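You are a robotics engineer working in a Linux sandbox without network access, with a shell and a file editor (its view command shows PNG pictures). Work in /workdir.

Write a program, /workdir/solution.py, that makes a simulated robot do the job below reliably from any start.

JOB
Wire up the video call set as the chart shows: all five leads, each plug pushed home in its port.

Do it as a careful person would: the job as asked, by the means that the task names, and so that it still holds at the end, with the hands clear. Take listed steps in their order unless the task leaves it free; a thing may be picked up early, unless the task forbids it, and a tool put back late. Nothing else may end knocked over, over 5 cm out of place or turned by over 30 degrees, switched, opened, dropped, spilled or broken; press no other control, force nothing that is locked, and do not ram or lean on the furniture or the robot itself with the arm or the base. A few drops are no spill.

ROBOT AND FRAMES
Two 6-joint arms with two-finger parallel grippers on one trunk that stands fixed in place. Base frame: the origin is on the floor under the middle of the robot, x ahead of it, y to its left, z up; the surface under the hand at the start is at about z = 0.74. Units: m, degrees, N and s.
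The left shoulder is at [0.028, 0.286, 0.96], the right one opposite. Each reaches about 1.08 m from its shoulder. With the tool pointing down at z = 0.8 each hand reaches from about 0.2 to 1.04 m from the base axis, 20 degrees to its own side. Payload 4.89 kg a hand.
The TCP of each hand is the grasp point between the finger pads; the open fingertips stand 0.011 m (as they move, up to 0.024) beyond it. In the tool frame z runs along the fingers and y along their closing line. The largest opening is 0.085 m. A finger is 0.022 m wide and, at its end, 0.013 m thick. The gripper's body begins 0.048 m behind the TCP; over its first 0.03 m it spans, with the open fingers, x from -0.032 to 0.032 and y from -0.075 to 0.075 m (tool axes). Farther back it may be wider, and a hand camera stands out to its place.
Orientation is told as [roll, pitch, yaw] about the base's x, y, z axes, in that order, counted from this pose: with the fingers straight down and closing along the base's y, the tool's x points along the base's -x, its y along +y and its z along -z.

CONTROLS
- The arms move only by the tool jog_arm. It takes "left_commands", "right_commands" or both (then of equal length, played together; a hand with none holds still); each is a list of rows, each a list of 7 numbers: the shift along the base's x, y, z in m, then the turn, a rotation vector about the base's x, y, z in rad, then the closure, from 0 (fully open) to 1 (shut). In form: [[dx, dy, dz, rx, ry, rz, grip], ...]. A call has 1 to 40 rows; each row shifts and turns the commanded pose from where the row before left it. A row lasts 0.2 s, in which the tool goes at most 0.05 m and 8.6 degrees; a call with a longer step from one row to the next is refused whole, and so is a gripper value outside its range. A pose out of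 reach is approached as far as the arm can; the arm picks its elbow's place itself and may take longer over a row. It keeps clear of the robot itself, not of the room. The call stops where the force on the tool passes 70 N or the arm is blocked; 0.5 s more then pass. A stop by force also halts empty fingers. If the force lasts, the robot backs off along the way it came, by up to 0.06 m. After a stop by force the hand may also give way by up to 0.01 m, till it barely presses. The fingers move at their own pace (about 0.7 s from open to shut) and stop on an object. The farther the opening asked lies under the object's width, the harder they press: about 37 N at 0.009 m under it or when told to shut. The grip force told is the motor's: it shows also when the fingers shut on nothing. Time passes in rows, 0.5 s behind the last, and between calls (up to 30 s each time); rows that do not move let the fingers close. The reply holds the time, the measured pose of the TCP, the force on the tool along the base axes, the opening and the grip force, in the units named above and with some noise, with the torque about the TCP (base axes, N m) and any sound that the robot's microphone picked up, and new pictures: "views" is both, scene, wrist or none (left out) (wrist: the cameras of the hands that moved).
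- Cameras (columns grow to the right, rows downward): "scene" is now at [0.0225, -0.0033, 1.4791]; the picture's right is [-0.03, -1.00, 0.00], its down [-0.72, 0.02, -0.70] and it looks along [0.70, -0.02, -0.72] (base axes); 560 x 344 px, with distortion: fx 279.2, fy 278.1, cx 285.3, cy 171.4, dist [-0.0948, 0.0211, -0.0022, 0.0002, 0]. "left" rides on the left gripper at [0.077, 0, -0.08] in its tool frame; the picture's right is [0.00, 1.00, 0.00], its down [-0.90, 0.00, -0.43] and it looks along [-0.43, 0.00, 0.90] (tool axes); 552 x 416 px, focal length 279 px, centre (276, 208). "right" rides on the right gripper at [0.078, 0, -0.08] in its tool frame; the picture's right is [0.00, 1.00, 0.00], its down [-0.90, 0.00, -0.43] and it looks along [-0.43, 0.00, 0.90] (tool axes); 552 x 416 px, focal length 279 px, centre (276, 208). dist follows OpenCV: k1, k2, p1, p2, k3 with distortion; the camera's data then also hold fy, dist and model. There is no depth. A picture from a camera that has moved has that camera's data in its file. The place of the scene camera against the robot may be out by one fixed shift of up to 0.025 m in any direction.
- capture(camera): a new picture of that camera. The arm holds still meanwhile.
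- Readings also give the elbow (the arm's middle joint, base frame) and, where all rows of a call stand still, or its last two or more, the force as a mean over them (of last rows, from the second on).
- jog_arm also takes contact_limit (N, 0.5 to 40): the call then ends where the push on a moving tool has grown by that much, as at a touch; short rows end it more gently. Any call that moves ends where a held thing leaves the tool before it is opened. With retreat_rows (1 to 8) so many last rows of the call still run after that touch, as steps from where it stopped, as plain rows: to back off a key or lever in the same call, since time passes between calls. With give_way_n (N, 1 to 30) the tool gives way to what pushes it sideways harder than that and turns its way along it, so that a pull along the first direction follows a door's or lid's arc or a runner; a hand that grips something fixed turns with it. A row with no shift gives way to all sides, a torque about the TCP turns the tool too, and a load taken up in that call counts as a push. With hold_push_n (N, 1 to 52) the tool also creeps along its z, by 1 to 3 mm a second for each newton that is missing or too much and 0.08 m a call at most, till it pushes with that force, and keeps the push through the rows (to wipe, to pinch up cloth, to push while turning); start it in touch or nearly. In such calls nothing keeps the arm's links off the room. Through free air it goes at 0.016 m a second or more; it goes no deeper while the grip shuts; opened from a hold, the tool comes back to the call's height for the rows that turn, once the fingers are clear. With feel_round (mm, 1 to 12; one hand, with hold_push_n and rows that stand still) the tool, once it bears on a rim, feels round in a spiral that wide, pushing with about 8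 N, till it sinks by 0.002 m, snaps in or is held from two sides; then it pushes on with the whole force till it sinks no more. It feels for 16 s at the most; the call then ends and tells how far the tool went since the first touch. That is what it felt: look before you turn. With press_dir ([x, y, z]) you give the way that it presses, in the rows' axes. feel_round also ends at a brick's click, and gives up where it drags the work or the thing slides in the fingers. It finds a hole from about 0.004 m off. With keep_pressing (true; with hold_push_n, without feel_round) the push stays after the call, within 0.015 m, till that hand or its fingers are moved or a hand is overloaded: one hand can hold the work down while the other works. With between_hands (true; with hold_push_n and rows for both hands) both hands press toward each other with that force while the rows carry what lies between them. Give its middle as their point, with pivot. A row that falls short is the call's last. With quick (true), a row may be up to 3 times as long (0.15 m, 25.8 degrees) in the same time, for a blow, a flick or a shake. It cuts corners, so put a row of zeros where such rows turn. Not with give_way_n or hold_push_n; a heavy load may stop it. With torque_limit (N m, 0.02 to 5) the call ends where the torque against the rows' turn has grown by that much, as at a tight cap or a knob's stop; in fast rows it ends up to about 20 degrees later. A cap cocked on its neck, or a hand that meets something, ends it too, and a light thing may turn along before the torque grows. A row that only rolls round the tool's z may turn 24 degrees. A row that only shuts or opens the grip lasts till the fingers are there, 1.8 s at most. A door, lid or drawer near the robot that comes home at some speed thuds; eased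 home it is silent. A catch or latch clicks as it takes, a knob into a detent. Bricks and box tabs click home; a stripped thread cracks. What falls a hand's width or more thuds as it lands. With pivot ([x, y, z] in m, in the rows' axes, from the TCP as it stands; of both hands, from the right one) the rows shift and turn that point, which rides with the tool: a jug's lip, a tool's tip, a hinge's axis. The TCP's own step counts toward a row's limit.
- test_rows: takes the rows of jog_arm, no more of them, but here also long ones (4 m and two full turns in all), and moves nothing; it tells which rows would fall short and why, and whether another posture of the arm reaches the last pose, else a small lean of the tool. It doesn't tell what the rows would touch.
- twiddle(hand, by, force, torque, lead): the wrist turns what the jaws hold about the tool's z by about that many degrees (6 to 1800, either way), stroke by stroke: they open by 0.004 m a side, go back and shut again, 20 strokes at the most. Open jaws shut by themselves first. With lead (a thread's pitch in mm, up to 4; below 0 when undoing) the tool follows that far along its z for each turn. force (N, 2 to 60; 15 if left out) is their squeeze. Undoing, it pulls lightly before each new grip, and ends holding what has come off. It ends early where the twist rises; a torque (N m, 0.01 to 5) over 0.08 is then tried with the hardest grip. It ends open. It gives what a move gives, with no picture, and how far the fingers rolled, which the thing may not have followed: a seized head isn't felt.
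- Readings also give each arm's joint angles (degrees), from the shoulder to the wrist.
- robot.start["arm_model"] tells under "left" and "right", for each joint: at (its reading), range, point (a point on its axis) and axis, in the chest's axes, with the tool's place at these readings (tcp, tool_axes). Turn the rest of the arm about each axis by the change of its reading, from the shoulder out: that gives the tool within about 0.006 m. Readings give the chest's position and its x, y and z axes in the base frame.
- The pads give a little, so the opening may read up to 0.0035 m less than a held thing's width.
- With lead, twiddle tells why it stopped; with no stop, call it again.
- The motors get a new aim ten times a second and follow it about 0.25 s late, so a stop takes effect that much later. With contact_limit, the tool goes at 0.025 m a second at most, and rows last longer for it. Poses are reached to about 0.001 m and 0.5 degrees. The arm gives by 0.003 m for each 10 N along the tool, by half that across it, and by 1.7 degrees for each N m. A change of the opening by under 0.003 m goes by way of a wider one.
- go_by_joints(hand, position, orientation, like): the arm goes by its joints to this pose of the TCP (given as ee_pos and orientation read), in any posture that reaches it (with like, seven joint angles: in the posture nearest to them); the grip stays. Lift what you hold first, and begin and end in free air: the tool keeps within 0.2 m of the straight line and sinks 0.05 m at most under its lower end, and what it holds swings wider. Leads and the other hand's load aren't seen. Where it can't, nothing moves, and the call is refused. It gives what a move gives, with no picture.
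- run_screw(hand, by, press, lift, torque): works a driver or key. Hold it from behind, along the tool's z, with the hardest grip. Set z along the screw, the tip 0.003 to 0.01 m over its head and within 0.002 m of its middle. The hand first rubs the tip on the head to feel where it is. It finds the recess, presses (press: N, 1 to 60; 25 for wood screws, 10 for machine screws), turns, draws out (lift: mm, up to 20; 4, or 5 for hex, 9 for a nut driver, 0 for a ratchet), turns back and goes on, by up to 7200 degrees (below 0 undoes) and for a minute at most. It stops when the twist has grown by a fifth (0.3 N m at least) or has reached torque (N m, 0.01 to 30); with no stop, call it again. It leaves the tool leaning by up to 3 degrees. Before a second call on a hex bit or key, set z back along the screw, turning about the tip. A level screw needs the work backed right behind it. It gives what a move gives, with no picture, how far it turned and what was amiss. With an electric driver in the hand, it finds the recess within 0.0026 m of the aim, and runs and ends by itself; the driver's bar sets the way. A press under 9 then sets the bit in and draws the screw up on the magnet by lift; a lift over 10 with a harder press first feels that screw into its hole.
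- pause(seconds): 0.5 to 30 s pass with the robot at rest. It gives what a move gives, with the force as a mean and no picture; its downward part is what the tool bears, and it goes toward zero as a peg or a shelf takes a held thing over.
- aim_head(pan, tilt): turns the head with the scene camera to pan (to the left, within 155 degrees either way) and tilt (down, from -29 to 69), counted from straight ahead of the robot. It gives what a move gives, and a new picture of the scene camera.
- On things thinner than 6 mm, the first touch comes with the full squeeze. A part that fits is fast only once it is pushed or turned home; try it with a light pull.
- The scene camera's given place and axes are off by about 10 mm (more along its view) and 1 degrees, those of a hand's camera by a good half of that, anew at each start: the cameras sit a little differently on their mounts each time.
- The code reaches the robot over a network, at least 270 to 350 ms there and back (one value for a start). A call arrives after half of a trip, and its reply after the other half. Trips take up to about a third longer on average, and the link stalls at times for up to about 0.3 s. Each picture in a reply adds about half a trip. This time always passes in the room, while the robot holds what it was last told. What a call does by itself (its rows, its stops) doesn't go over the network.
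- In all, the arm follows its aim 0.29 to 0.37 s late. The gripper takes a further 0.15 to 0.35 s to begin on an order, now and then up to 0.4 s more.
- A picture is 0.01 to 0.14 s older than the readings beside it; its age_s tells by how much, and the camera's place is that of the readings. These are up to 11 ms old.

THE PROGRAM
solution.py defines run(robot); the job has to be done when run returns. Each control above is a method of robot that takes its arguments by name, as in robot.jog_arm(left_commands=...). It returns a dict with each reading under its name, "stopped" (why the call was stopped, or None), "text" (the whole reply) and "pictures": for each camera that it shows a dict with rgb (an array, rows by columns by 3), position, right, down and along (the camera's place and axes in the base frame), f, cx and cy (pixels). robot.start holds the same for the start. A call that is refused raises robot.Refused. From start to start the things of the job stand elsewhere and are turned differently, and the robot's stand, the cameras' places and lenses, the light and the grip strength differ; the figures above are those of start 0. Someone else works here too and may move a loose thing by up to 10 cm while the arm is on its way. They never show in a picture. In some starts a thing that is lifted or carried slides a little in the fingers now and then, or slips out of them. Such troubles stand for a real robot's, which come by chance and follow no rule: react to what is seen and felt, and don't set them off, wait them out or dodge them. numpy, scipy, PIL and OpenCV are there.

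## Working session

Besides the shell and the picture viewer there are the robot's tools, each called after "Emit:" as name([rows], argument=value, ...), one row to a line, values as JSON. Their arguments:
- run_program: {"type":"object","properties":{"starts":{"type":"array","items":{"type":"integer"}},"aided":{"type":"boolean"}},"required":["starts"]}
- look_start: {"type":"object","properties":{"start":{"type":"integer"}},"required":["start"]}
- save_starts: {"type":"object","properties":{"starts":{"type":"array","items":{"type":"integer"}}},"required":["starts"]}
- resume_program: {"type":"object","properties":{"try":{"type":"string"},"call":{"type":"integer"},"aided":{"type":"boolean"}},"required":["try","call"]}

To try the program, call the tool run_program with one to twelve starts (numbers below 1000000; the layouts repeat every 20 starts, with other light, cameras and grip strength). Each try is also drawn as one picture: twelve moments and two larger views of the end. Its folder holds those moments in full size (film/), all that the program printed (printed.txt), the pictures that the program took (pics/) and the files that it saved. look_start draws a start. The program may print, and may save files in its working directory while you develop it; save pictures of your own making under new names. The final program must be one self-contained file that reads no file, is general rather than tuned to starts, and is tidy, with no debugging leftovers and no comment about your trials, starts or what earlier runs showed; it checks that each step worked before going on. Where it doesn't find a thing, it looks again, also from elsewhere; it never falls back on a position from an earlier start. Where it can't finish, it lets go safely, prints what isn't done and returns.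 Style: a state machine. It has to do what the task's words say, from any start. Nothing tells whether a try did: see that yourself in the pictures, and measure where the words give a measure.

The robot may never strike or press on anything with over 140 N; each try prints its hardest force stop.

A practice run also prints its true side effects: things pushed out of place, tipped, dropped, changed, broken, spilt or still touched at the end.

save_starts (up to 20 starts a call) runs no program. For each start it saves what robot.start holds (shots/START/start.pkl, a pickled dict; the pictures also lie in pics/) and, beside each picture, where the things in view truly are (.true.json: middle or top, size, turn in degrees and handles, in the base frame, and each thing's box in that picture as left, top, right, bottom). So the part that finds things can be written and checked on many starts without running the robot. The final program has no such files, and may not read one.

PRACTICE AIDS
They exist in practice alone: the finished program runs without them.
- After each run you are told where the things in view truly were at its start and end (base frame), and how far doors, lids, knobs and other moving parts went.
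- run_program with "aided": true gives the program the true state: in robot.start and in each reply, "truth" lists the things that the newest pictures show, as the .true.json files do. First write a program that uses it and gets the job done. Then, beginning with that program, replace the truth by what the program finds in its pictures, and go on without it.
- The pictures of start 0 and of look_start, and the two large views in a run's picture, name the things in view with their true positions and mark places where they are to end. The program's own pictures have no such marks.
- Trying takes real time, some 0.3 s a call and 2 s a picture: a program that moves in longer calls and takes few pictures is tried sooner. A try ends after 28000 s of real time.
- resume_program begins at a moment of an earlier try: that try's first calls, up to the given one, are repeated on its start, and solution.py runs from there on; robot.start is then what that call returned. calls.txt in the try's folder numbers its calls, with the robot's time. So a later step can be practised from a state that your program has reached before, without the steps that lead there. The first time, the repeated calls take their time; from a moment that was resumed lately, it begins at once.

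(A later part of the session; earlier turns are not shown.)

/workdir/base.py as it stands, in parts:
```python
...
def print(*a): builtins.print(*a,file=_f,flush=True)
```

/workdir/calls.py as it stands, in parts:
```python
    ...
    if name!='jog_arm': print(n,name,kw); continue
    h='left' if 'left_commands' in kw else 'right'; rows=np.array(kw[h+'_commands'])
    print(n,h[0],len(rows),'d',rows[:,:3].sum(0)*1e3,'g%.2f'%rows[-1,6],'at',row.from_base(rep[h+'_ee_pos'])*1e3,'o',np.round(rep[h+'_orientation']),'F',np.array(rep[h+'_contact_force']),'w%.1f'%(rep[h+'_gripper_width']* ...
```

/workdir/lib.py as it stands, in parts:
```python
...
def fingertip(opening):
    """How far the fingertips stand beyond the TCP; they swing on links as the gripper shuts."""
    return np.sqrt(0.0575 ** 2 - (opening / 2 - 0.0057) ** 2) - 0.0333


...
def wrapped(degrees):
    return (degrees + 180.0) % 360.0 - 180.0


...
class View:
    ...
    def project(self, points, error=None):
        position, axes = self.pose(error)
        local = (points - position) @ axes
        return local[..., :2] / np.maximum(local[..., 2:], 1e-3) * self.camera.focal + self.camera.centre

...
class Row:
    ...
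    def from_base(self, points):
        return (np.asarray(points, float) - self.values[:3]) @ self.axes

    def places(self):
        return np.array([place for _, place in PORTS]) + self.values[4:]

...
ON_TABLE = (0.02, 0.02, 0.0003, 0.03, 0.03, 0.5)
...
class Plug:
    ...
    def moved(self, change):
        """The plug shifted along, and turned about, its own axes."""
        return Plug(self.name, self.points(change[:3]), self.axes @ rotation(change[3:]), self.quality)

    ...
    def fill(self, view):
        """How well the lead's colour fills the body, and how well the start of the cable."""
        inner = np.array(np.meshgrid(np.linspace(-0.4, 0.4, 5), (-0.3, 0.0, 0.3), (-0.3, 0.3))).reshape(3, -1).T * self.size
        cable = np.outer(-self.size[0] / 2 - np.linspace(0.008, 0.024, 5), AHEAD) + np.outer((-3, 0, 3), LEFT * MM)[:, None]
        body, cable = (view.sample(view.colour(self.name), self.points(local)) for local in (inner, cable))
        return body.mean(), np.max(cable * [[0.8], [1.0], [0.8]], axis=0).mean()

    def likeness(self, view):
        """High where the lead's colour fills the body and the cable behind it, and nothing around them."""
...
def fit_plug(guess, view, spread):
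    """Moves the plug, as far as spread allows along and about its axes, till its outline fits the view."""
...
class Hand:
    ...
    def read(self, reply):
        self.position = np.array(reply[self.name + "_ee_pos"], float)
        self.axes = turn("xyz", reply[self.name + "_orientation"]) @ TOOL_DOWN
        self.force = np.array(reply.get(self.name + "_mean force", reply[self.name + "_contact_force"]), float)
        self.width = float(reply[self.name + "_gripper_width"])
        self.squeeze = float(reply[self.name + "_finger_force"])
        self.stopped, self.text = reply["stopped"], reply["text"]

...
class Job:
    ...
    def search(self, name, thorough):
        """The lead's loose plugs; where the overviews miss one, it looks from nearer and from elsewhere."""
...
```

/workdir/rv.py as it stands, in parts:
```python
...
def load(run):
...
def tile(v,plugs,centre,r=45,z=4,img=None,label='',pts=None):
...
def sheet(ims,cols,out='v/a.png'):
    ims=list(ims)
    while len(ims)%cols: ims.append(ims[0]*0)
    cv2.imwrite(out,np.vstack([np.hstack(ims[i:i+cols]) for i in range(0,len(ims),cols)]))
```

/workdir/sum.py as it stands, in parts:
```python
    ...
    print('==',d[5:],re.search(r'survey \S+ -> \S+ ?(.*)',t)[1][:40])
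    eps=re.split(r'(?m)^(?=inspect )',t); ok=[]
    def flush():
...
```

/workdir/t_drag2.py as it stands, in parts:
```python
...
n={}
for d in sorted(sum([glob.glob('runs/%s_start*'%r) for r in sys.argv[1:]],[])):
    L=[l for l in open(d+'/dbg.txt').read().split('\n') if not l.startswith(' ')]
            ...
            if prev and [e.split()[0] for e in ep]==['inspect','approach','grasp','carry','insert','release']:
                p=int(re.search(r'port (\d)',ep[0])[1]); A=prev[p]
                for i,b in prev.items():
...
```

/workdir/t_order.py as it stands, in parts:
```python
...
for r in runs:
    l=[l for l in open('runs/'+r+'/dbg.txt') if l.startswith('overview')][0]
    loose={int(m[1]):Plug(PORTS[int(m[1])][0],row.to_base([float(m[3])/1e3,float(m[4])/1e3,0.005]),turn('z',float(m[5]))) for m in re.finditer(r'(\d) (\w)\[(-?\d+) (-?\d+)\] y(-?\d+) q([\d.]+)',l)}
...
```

View /workdir/v/a.png

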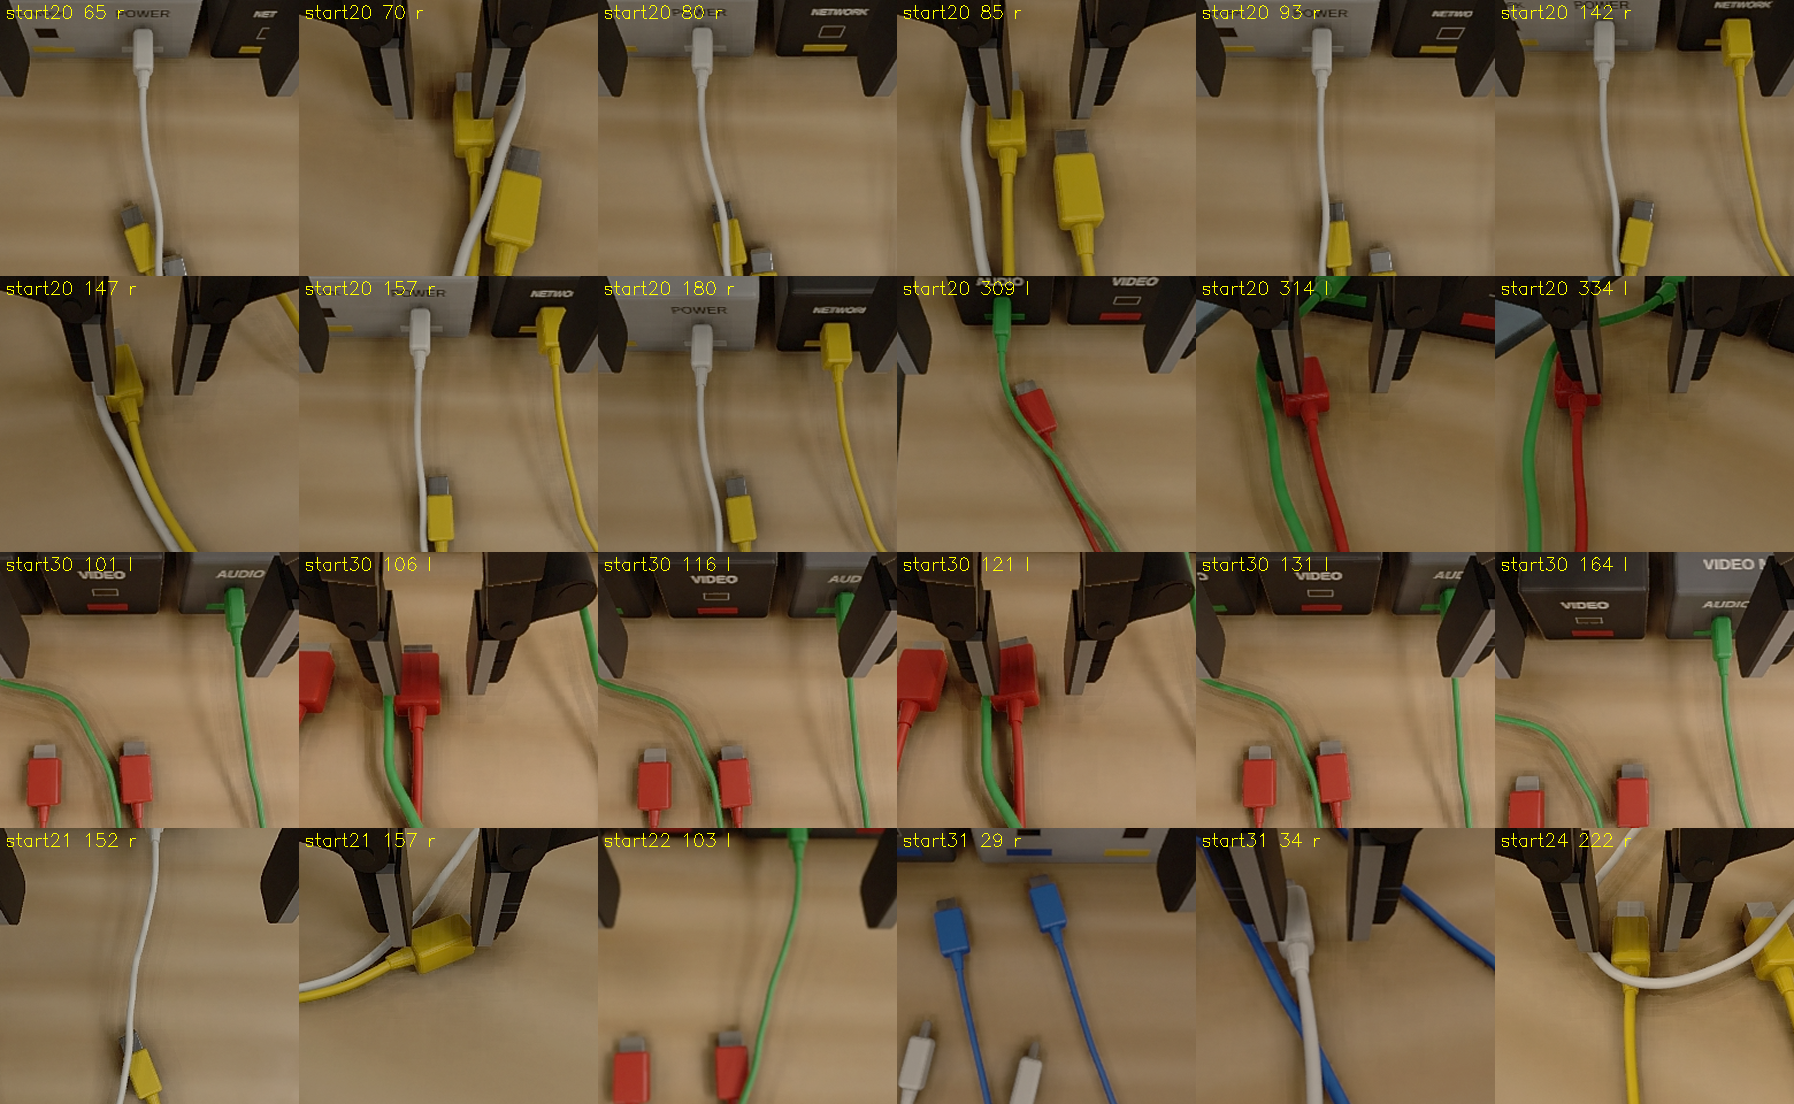

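```bash
cd /workdir; cat > t_re.py <<'E'
from rv import *
import time,re,glob
def refind(guess, view):
    changes=[np.r_[along,across,0,0,0,angle] for along in (-0.006,0,0.006) for across in np.arange(-0.018,0.019,0.003) for angle in (-0.5,-0.25,0,0.25,0.5)]
    best=max((guess.moved(c) for c in changes),key=lambda p:p.likeness(view))
    return fit_plug(best,view,ON_TABLE)
ims=[]
for s,n in [(20,70),(20,85),(20,147),(20,314),(20,334),(30,106),(30,121),(21,157),(31,34),(24,222),(20,162),(20,185),(30,147),(30,169),(29,69),(23,31)]:
    get=load('019_start%d'%s); v=get(n); p=v.loose[v.rec['port']]; t=time.time(); q=refind(p,v); t=time.time()-t
    d=(q.position-p.position)@p.axes*1e3
    print(s,v.n,d,'yaw %.0f'%wrapped(q.yaw-p.yaw),'q %.2f'%q.quality,'fill %.2f'%q.fill(v)[0],'like %.2f'%q.likeness(v),'%.1fs'%t)
    ims.append(tile(v,[p,q],v.project(p.position),r=70,z=2,label='%d %d'%(s,v.n)))
sheet(ims,6)
E
python3 t_re.py
```

```text
20 70 [  0.6 -12.6  -0. ] yaw 1 q 0.81 fill 0.80 like 1.22 0.4s
20 85 [-1.  14.2 -0. ] yaw 4 q 0.95 fill 0.75 like 1.25 0.2s
20 147 [7.  9.2 0. ] yaw 14 q 0.88 fill 0.61 like 1.08 0.3s
20 314 [ 3.  15.6  0. ] yaw 12 q 0.92 fill 0.64 like 1.10 0.3s
20 334 [-0. 18. -0.] yaw -14 q 0.00 fill 0.36 like 0.57 0.2s
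30 106 [0.9 7.8 0.1] yaw 1 q 0.94 fill 1.00 like 1.44 0.4s
30 121 [4.6 7.7 0. ] yaw 3 q 0.74 fill 1.00 like 1.45 0.4s
21 157 [-0.5 -2.7  0.1] yaw -57 q 0.45 fill 0.76 like 1.22 0.4s
31 34 [-6.  9.  0.] yaw 14 q 0.00 fill 0.63 like 1.07 0.3s
24 222 [ 0.8  0.9 -0.6] yaw 0 q 0.86 fill 0.93 like 1.27 0.3s
20 162 [ 6. -0. -0.] yaw 0 q 0.00 fill 0.80 like 1.17 0.3s
20 185 [6.3 4.2 0. ] yaw 2 q 0.98 fill 0.93 like 1.38 0.3s
30 147 [ 1.  -0.4  0.2] yaw 0 q 0.90 fill 1.00 like 1.49 0.4s
30 169 [0.5 0.5 0.1] yaw 0 q 0.71 fill 1.00 like 1.37 0.3s
29 69 [-0.3 -0.2 -0. ] yaw -1 q 0.72 fill 1.00 like 1.36 0.3s
23 32 [ 0.6 -1.  -0. ] yaw -0 q 0.83 fill 1.00 like 1.31 0.4s
```

View /workdir/v/a.png

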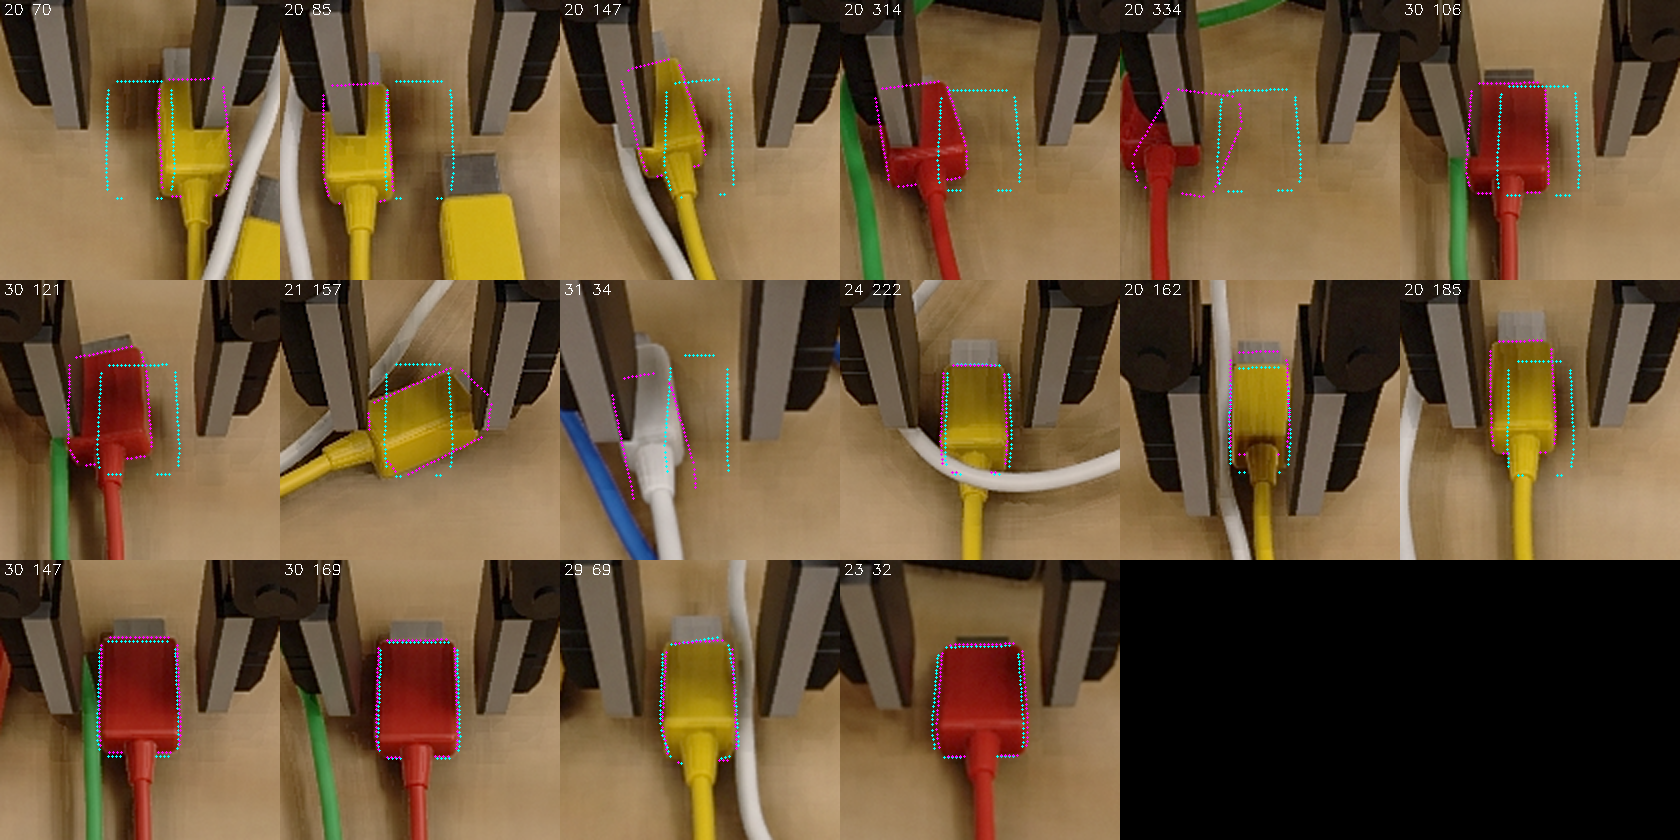

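```bash
cd /workdir; cat > t_sweep.py <<'E'
from rv import *
import re,glob,sys
def refind(guess, view):
    changes=[np.r_[along,across,0,0,0,angle] for along in (-0.006,0,0.006) for across in np.arange(-0.018,0.019,0.003) for angle in (-0.5,-0.25,0,0.25,0.5)]
    best=max((guess.moved(c) for c in changes),key=lambda p:p.likeness(view))
    return fit_plug(best,view,ON_TABLE)
R=[]
for d in sorted(sum([glob.glob('runs/%s_start*'%r) for r in sys.argv[1:]],[])):
    t=open(d+'/dbg.txt').read(); get=None
    for m in re.finditer(r'inspect #\S+ -> APPROACH port \d . (.*?) try \d+ (CARRY|SET_DOWN) tilt (\d+).*entry \[(.*?)\].*\n(?: .*\n)*approach #(\d+)-(\d+) -> (\w+) *\n(?: .*\n)*(.*)',t):
        get=get or load(d[5:]); a,b=int(m[5]),int(m[6]); ns=[n for n in get.recs if a<=n<=b]
        if not ns: continue
        v=get(ns[0]); p=v.loose[v.rec['port']]; q=refind(p,v); dd=(q.position-p.position)@p.axes*1e3
        h=v.rec['hand']; tilt=np.radians(float(m[3])); zs=[]
        for n in range(a+1,ns[0]):
            rep=get.raw[n][2]; zs.append((rep[h+'_ee_pos'][2]-0.74-fingertip(rep[h+'_gripper_width'])*np.cos(tilt)-0.011*np.sin(tilt)-p.size[2])*1e3)
        ok='OK' if re.search('-> (CARRY|SET_DOWN) w[1-9]\d',m[8]) and m[8].startswith('grasp') else '--'
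        R.append((min(zs),'%s %3d %s t%2s e[%s] clear %s moved %s yaw %.0f q%.2f %s'%(d[5:].replace('_start',':'),v.n,p.name[0],m[3],m[4].replace('.',''),np.array(zs),dd[:2].round(),wrapped(q.yaw-p.yaw),q.quality,ok)))
for _,l in sorted(R): print(l)
E
python3 t_sweep.py 018 019
```

```text
019:29  69 y t 8 e[4 -24] clear [ 0.7 -1.2 -1.1] moved [-0. -0.] yaw -1 q0.72 OK
019:30 106 r t 8 e[0 -24] clear [-1.1 -0.   0.4] moved [1. 8.] yaw 1 q0.94 --
019:20  85 y t 0 e[4 -20] clear [ 0.1 -1.  -1.1] moved [-1. 14.] yaw 4 q0.95 --
019:26 102 y t 8 e[12 16] clear [ 0.8 -0.8 -0.8] moved [-0. -0.] yaw 0 q0.97 OK
019:31  34 w t 8 e[0 0] clear [ 0.9 -0.7 -0.7] moved [-6.  9.] yaw 14 q0.00 --
019:20 334 r t15 e[12 -20] clear [ 0.7 -0.6 -0.2] moved [-0. 18.] yaw -14 q0.00 --
019:20 147 y t 0 e[-4 -20] clear [-0.5  0.3  0.4] moved [7. 9.] yaw 14 q0.88 --
019:30 121 r t 8 e[0 -24] clear [-0.5  0.6  0.7] moved [5. 8.] yaw 3 q0.74 --
019:20  70 y t 0 e[-4 20] clear [-0.5 -0.   0.3] moved [  1. -13.] yaw 1 q0.81 --
019:20 314 r t15 e[12 -20] clear [-0.  -0.4 -0.4] moved [ 3. 16.] yaw 12 q0.92 --
019:22 119 r t 8 e[0 24] clear [ 0.3 -0.4 -0. ] moved [1. 0.] yaw -0 q0.74 OK
018:34 119 g t15 e[8 16] clear [-0.3  0.  -0. ] moved [ 1. -0.] yaw 0 q1.00 OK
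019:20 162 y t 0 e[0 -16] clear [-0.2  0.6  0.4] moved [ 6. -0.] yaw 0 q0.00 --
018:39 222 r t15 e[12 -20] clear [-0.1  0.6  1. ] moved [12.  7.] yaw 16 q0.91 --
019:27 199 g t15 e[-12 -16] clear [0.8 0.1 0. ] moved [-0.  0.] yaw -0 q0.98 OK
019:29 129 y t 8 e[-12 -16] clear [0.2 0.1 0.2] moved [3. 4.] yaw -7 q0.90 OK
019:20 347 r t15 e[0 0] clear [0.8 0.7 0.2 0.6] moved [1. 2.] yaw 0 q0.98 OK
019:31  82 w t 8 e[0 -20] clear [0.2 1.1 1.1] moved [-0.  1.] yaw -1 q0.86 OK
018:37 241 r t 8 e[0 -24] clear [1.1 0.9 0.4] moved [-0. -0.] yaw -0 q0.90 OK
019:20 125 y t 8 e[0 0] clear [0.8 0.8 0.4] moved [ 3. -0.] yaw -1 q0.90 OK
018:34 100 g t15 e[0 -20] clear [0.4 1.3 1.2] moved [ 0. -0.] yaw 0 q1.00 OK
018:33 123 b t 8 e[16 -16] clear [0.4 1.6 1.7] moved [ 2. -1.] yaw 0 q1.00 OK
019:32 144 y t 8 e[-4 20] clear [1.5 0.6 0.7] moved [1. 2.] yaw 2 q0.75 OK
018:28 132 r t15 e[12 -20] clear [1.  0.8 1.1] moved [2. 5.] yaw 2 q1.00 OK
018:37 219 r t 0 e[0 -24] clear [1.1 0.8 1.2] moved [-0.  1.] yaw 0 q0.92 OK
018:35  87 b t 8 e[0 -24] clear [0.8 1.  1.2] moved [-0.  1.] yaw -0 q1.00 OK
018:39 165 y t 0 e[4 -8] clear [3.5 0.8 1. ] moved [9. 1.] yaw -1 q0.59 OK
019:25 141 r t 8 e[0 0] clear [0.9 0.9 1.3] moved [ 1. -0.] yaw -0 q0.99 OK
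019:30 191 r t 8 e[0 -24] clear [1.  1.3 1.7] moved [0. 2.] yaw -0 q0.78 OK
019:30 169 r t 0 e[0 0] clear [1.  1.1 1.5] moved [0. 1.] yaw 0 q0.71 OK
018:33 145 b t 8 e[0 0] clear [1.1 1.2 1.4] moved [ 0. -1.] yaw -2 q1.00 OK
019:22  86 b t 8 e[0 -24] clear [2.4 1.3 1.5] moved [-1.  1.] yaw 1 q0.77 OK
019:21 157 y t 8 e[4 -20] clear [3.1 1.3 1.3] moved [-0. -3.] yaw -57 q0.45 --
019:30 147 r t 0 e[0 -24] clear [1.4 2.6 2.9] moved [ 1. -0.] yaw 0 q0.90 OK
019:20 185 y t 0 e[0 -20] clear [1.7 1.4 1.5] moved [6. 4.] yaw 2 q0.98 OK
019:32 204 r t15 e[0 0] clear [2.  1.4 1.9] moved [ 2. -0.] yaw 0 q0.91 OK
018:39 257 r t15 e[16 -16] clear [2.2 1.5 2. ] moved [1. 1.] yaw -0 q1.00 OK
019:21 193 r t 8 e[0 0] clear [1.6 1.6 2. ] moved [ 1. -1.] yaw 0 q0.81 OK
019:24 241 y t 8 e[0 0] clear [1.6 1.7 2.2] moved [-1.  0.] yaw -0 q0.90 OK
019:32 183 r t 8 e[0 0] clear [1.6 2.8 3.2] moved [-0.  0.] yaw 0 q0.67 OK
019:24 222 y t 8 e[12 -16] clear [2.6 1.6 1.7] moved [1. 1.] yaw 0 q0.86 OK
019:21 171 y t 8 e[-12 -16] clear [1.6 1.9 2. ] moved [-1. -0.] yaw -0 q0.92 OK
019:26 141 w t 8 e[16 -12] clear [2.3 1.7 1.6] moved [1. 1.] yaw -1 q0.83 OK
018:33 219 g t15 e[8 16] clear [2.5 2.  1.8] moved [-2.  2.] yaw -0 q1.00 OK
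019:27  69 w t 8 e[0 -20] clear [2.4 2.  2. ] moved [-0.  1.] yaw -4 q0.47 OK
019:32 105 g t15 e[-8 -16] clear [2.  2.1 2.1] moved [1. 0.] yaw 1 q0.93 OK
018:37  72 w t 8 e[0 20] clear [2.8 3.2 3.2] moved [2. 1.] yaw 1 q0.56 OK/workdir/t_sweep.py:17: SyntaxWarning: invalid escape sequence '\d'
  ok='OK' if re.search('-> (CARRY|SET_DOWN) w[1-9]\d',m[8]) and m[8].startswith('grasp') else '--'
```

```bash
cd /workdir; cat > t_miss.py <<'E'
from rv import *
import re,glob,sys
E={}
for d in sorted(sum([glob.glob('runs/%s_start*'%r) for r in sys.argv[1:]],[])):
    t=open(d+'/dbg.txt').read(); get=load(d[5:]); row=get(max(get.recs)).row
    for e in re.split(r'(?m)^(?=inspect )',t)[1:]:
        m=re.search(r'carry #\d+-(\d+) -> INSERT',e)
        if not m: continue
        port=int(re.search(r'port (\d)',e)[1]); n=int(m[1]); kw=get.raw[n][1]; h='left' if 'left_commands' in kw else 'right'
        a,b=(row.from_base(get.raw[k][2][h+'_ee_pos'])*1e3 for k in (n,n+1)); F=get.raw[n+1][2][h+'_contact_force']
        miss='snap' not in get.raw[n+1][2]['text']
        E.setdefault((port,h[0]),[]).append(np.r_[(b-a)[1:],F[1:],miss])
        if miss:
            w=re.search(r'first touch: (\[.*?\])',e); at=re.search(r'insert #\S+ -> (\w+) at (\[.*?\])',e)
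            print(d[5:].replace('_start',':'),n,re.search(r'port.*?q',e)[0][5:-2],re.search(r'tilt.*',e)[0][:34],'| dy %.1f'%(a[1]-row.places()[port]*1e3),'push',b-a,'felt',np.array(eval(w[1]))*1e3 if w else '',at[1],at[2])
for k in sorted(E):
    A=np.array(E[k]); ok=A[A[:,4]==0]; print(k,len(A),'miss',int(A[:,4].sum()),'dy,dz,Fy,Fz',ok[:,:4].mean(0),ok[:,:4].std(0))
E
python3 t_miss.py 014 016 017 018 019
```

```text
014:0 145 5 l b[-75 81] y-5 tilt 15 yaw -5 shift -2 clr 1.0 en | dy -1.1 push [ 8.1  0.5 -0.7] felt [9.3 0.4 1.5] RELEASE [1.2 -0.6 0.4]
016:5 162 1 l r[-190 278] y58 tilt 15 yaw 58 shift -2 clr 1.0  | dy -0.3 push [ 6.7 -1.4 -0.3] felt [9.4 1.9 2.6] RELEASE [-0.2 1.1 1.7]
016:7 208 8 r y[-85 -315] y-34 tilt 8 yaw -34 shift -2 clr 4.5 en | dy -2.8 push [ 8.2  0.8 -1. ] felt [14.3  2.1  2.4] RELEASE [2.1 -0.3 1.5]
016:8 208 2 l g[-109 35] y-65 tilt 15 yaw -65 shift -2 clr 4.5 e | dy 0.2 push [ 8.3 -0.4  2.1] felt [ 7.3 -0.3  1.7] SET_DOWN [-37.5 0. -0.8]
016:8 254 8 r y[-31 -324] y-22 tilt 8 yaw -22 shift -2 clr 4.5 en | dy -1.8 push [7.8 0.9 1. ] felt [13.9  2.   2.9] RELEASE [0.3 -1.3 1.9]
016:9 36 8 r y[-172 -181] y15 tilt 15 yaw 15 shift -2 clr 1.0  | dy 2.1 push [ 7.7 -0.7  0.4] felt [10.   0.2  1.2] RELEASE [2.3 0. 0.6]
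016:9 78 6 r y[-171 -127] y58 tilt 8 yaw 57 shift -2 clr 4.5 ent | dy 0.9 push [ 8.1  0.7 -3.8] felt [14.8 -1.9  4.2] RELEASE [2.8 -0.7 3.1]
017:15 36 8 r y[-103 -316] y6 tilt 15 yaw 6 shift -2 clr 1.0  | dy 0.7 push [9.2 0.7 0.1] felt [10.   0.   1.4] RELEASE [3.2 -0.5 1.1]
017:16 163 1 l r[-186 293] y56 tilt 15 yaw 56 shift -2 clr 4.5 en | dy -0.7 push [ 9.5  0.6 -0.6] felt [10.   1.6  1.6] RELEASE [1.7 0.4 0.8]
018:33 226 2 l g[-54 117] y-18 tilt 15 yaw -18 shift -2 clr 4.5 e | dy 0.3 push [ 9.6 -0.4 -0.8] felt [14.3 -0.1  1.7] RELEASE [1.6 0.9 2.4]
018:35 129 3 l r[-38 286] y-16 tilt 15 yaw -15 shift -2 clr 1.0  | dy 0.4 push [ 8.1 -0.5 -1.2] felt [ 7.9 -0.4  1.5] RELEASE [1.3 -0.4 2.4]
018:35 183 2 l g[-86 201] y-70 tilt 15 yaw -70 shift -2 clr 1.0  | dy 1.1 push [22.1 -0.9  1. ] felt  RELEASE [-0.4 0.2 -0.2]
018:37 79 9 r w[-153 -106] y-20 tilt 8 yaw -20 shift -2 clr 4.5 en | dy -0.9 push [ 8.   1.5 -0.1] felt [8.5 0.4 2. ] RELEASE [2.1 -1.2 2.2]
019:23 107 4 l b[-62 -35] y27 tilt 15 yaw 27 shift -2 clr 1.0  | dy -0.5 push [10.7 -1.1 -1.2] felt [9.7 1.9 1.1] RELEASE [2.8 0.9 2. ]
019:24 88 0 l g[-71 140] y33 tilt 15 yaw 33 shift -2 clr 1.0  | dy 0.8 push [17.3 -0.8  1.9] felt [3.8 2.8 3.5] RELEASE [-1.6 3.4 5.9]
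019:26 36 9 r w[-167 -151] y-1 tilt 15 yaw -1 shift -2 clr 1.0  | dy -0.9 push [12.   1.4  1. ] felt [ 2.9 -0.9 -2. ] SET_DOWN [-35.8 -1.6 -0. ]
019:26 62 6 r y[-88 -224] y-4 tilt 15 yaw -4 shift -2 clr 1.0  | dy 1.2 push [15.3 -0.3 -4.7] felt [3.9 1.6 1.5] SET_DOWN [-38. 0.5 -0.8]
019:27 130 4 l b[-41 43] y6 tilt 15 yaw 6 shift -2 clr 1.0  | dy -0.8 push [5.5 1.6 0.9] felt [11.4  2.   4. ] RELEASE [2.3 1.8 4.8]
019:29 76 8 r y[-173 -181] y14 tilt 8 yaw 14 shift -2 clr 4.5 ent | dy -1.6 push [ 5.1 -0.   0.1] felt [20.2  1.1  3.6] SET_DOWN [-37.4 0.5 0.2]
019:30 71 4 l b[-90 13] y-4 tilt 15 yaw -4 shift -2 clr 1.0  | dy -1.4 push [ 7.7 -1.1 -1.2] felt [9.8 1.5 1.3] RELEASE [1.5 1.8 2.1]
019:31 159 0 l g[-162 148] y19 tilt 15 yaw 19 shift -2 clr 1.0  | dy -0.9 push [ 8.2 -1.3 -0.8] felt [14.5  1.8  3.8] RELEASE [0.2 0.8 3. ]
019:31 179 2 l g[-154 49] y-82 tilt 15 yaw -82 shift -2 clr 1.0  | dy 0.4 push [12.  -0.8  0.3] felt [12.2 -0.2  1.2] RELEASE [3.7 -1.2 2.2]
(0, 'l') 39 miss 2 dy,dz,Fy,Fz [0.6 0.3 0.4 0. ] [1.2 1.2 1.3 1. ]
(1, 'l') 40 miss 2 dy,dz,Fy,Fz [ 0.2  0.  -0.1 -0.2] [0.9 1.2 1.  1.1]
(2, 'l') 38 miss 4 dy,dz,Fy,Fz [ 0.1  0.   0.2 -0.2] [1. 1. 1. 1.]
(3, 'l') 36 miss 1 dy,dz,Fy,Fz [-0.   0.  -0.2 -0.7] [1.  1.1 0.9 0.8]
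(4, 'l') 38 miss 3 dy,dz,Fy,Fz [-0.3 -0.1  0.2 -0.1] [1.3 1.  0.8 1. ]
(5, 'l') 2 miss 1 dy,dz,Fy,Fz [-0.9 -1.4 -2.8 -0.2] [0. 0. 0. 0.]
(5, 'r') 36 miss 0 dy,dz,Fy,Fz [-0.   0.4 -0.3  0.1] [1.1 0.8 1.2 1.2]
(6, 'r') 39 miss 2 dy,dz,Fy,Fz [ 0.2  0.1 -0.   0.1] [1.1 0.9 1.  1.4]
(7, 'r') 39 miss 0 dy,dz,Fy,Fz [0.2 0.1 0.  0.1] [1.1 1.  0.9 1.3]
(8, 'r') 39 miss 5 dy,dz,Fy,Fz [ 0.2  0.4 -0.   0.6] [1.  1.1 0.9 1.2]
(9, 'r') 39 miss 2 dy,dz,Fy,Fz [ 0.5  0.   0.5 -0.3] [1.1 1.1 1.3 0.8]
```

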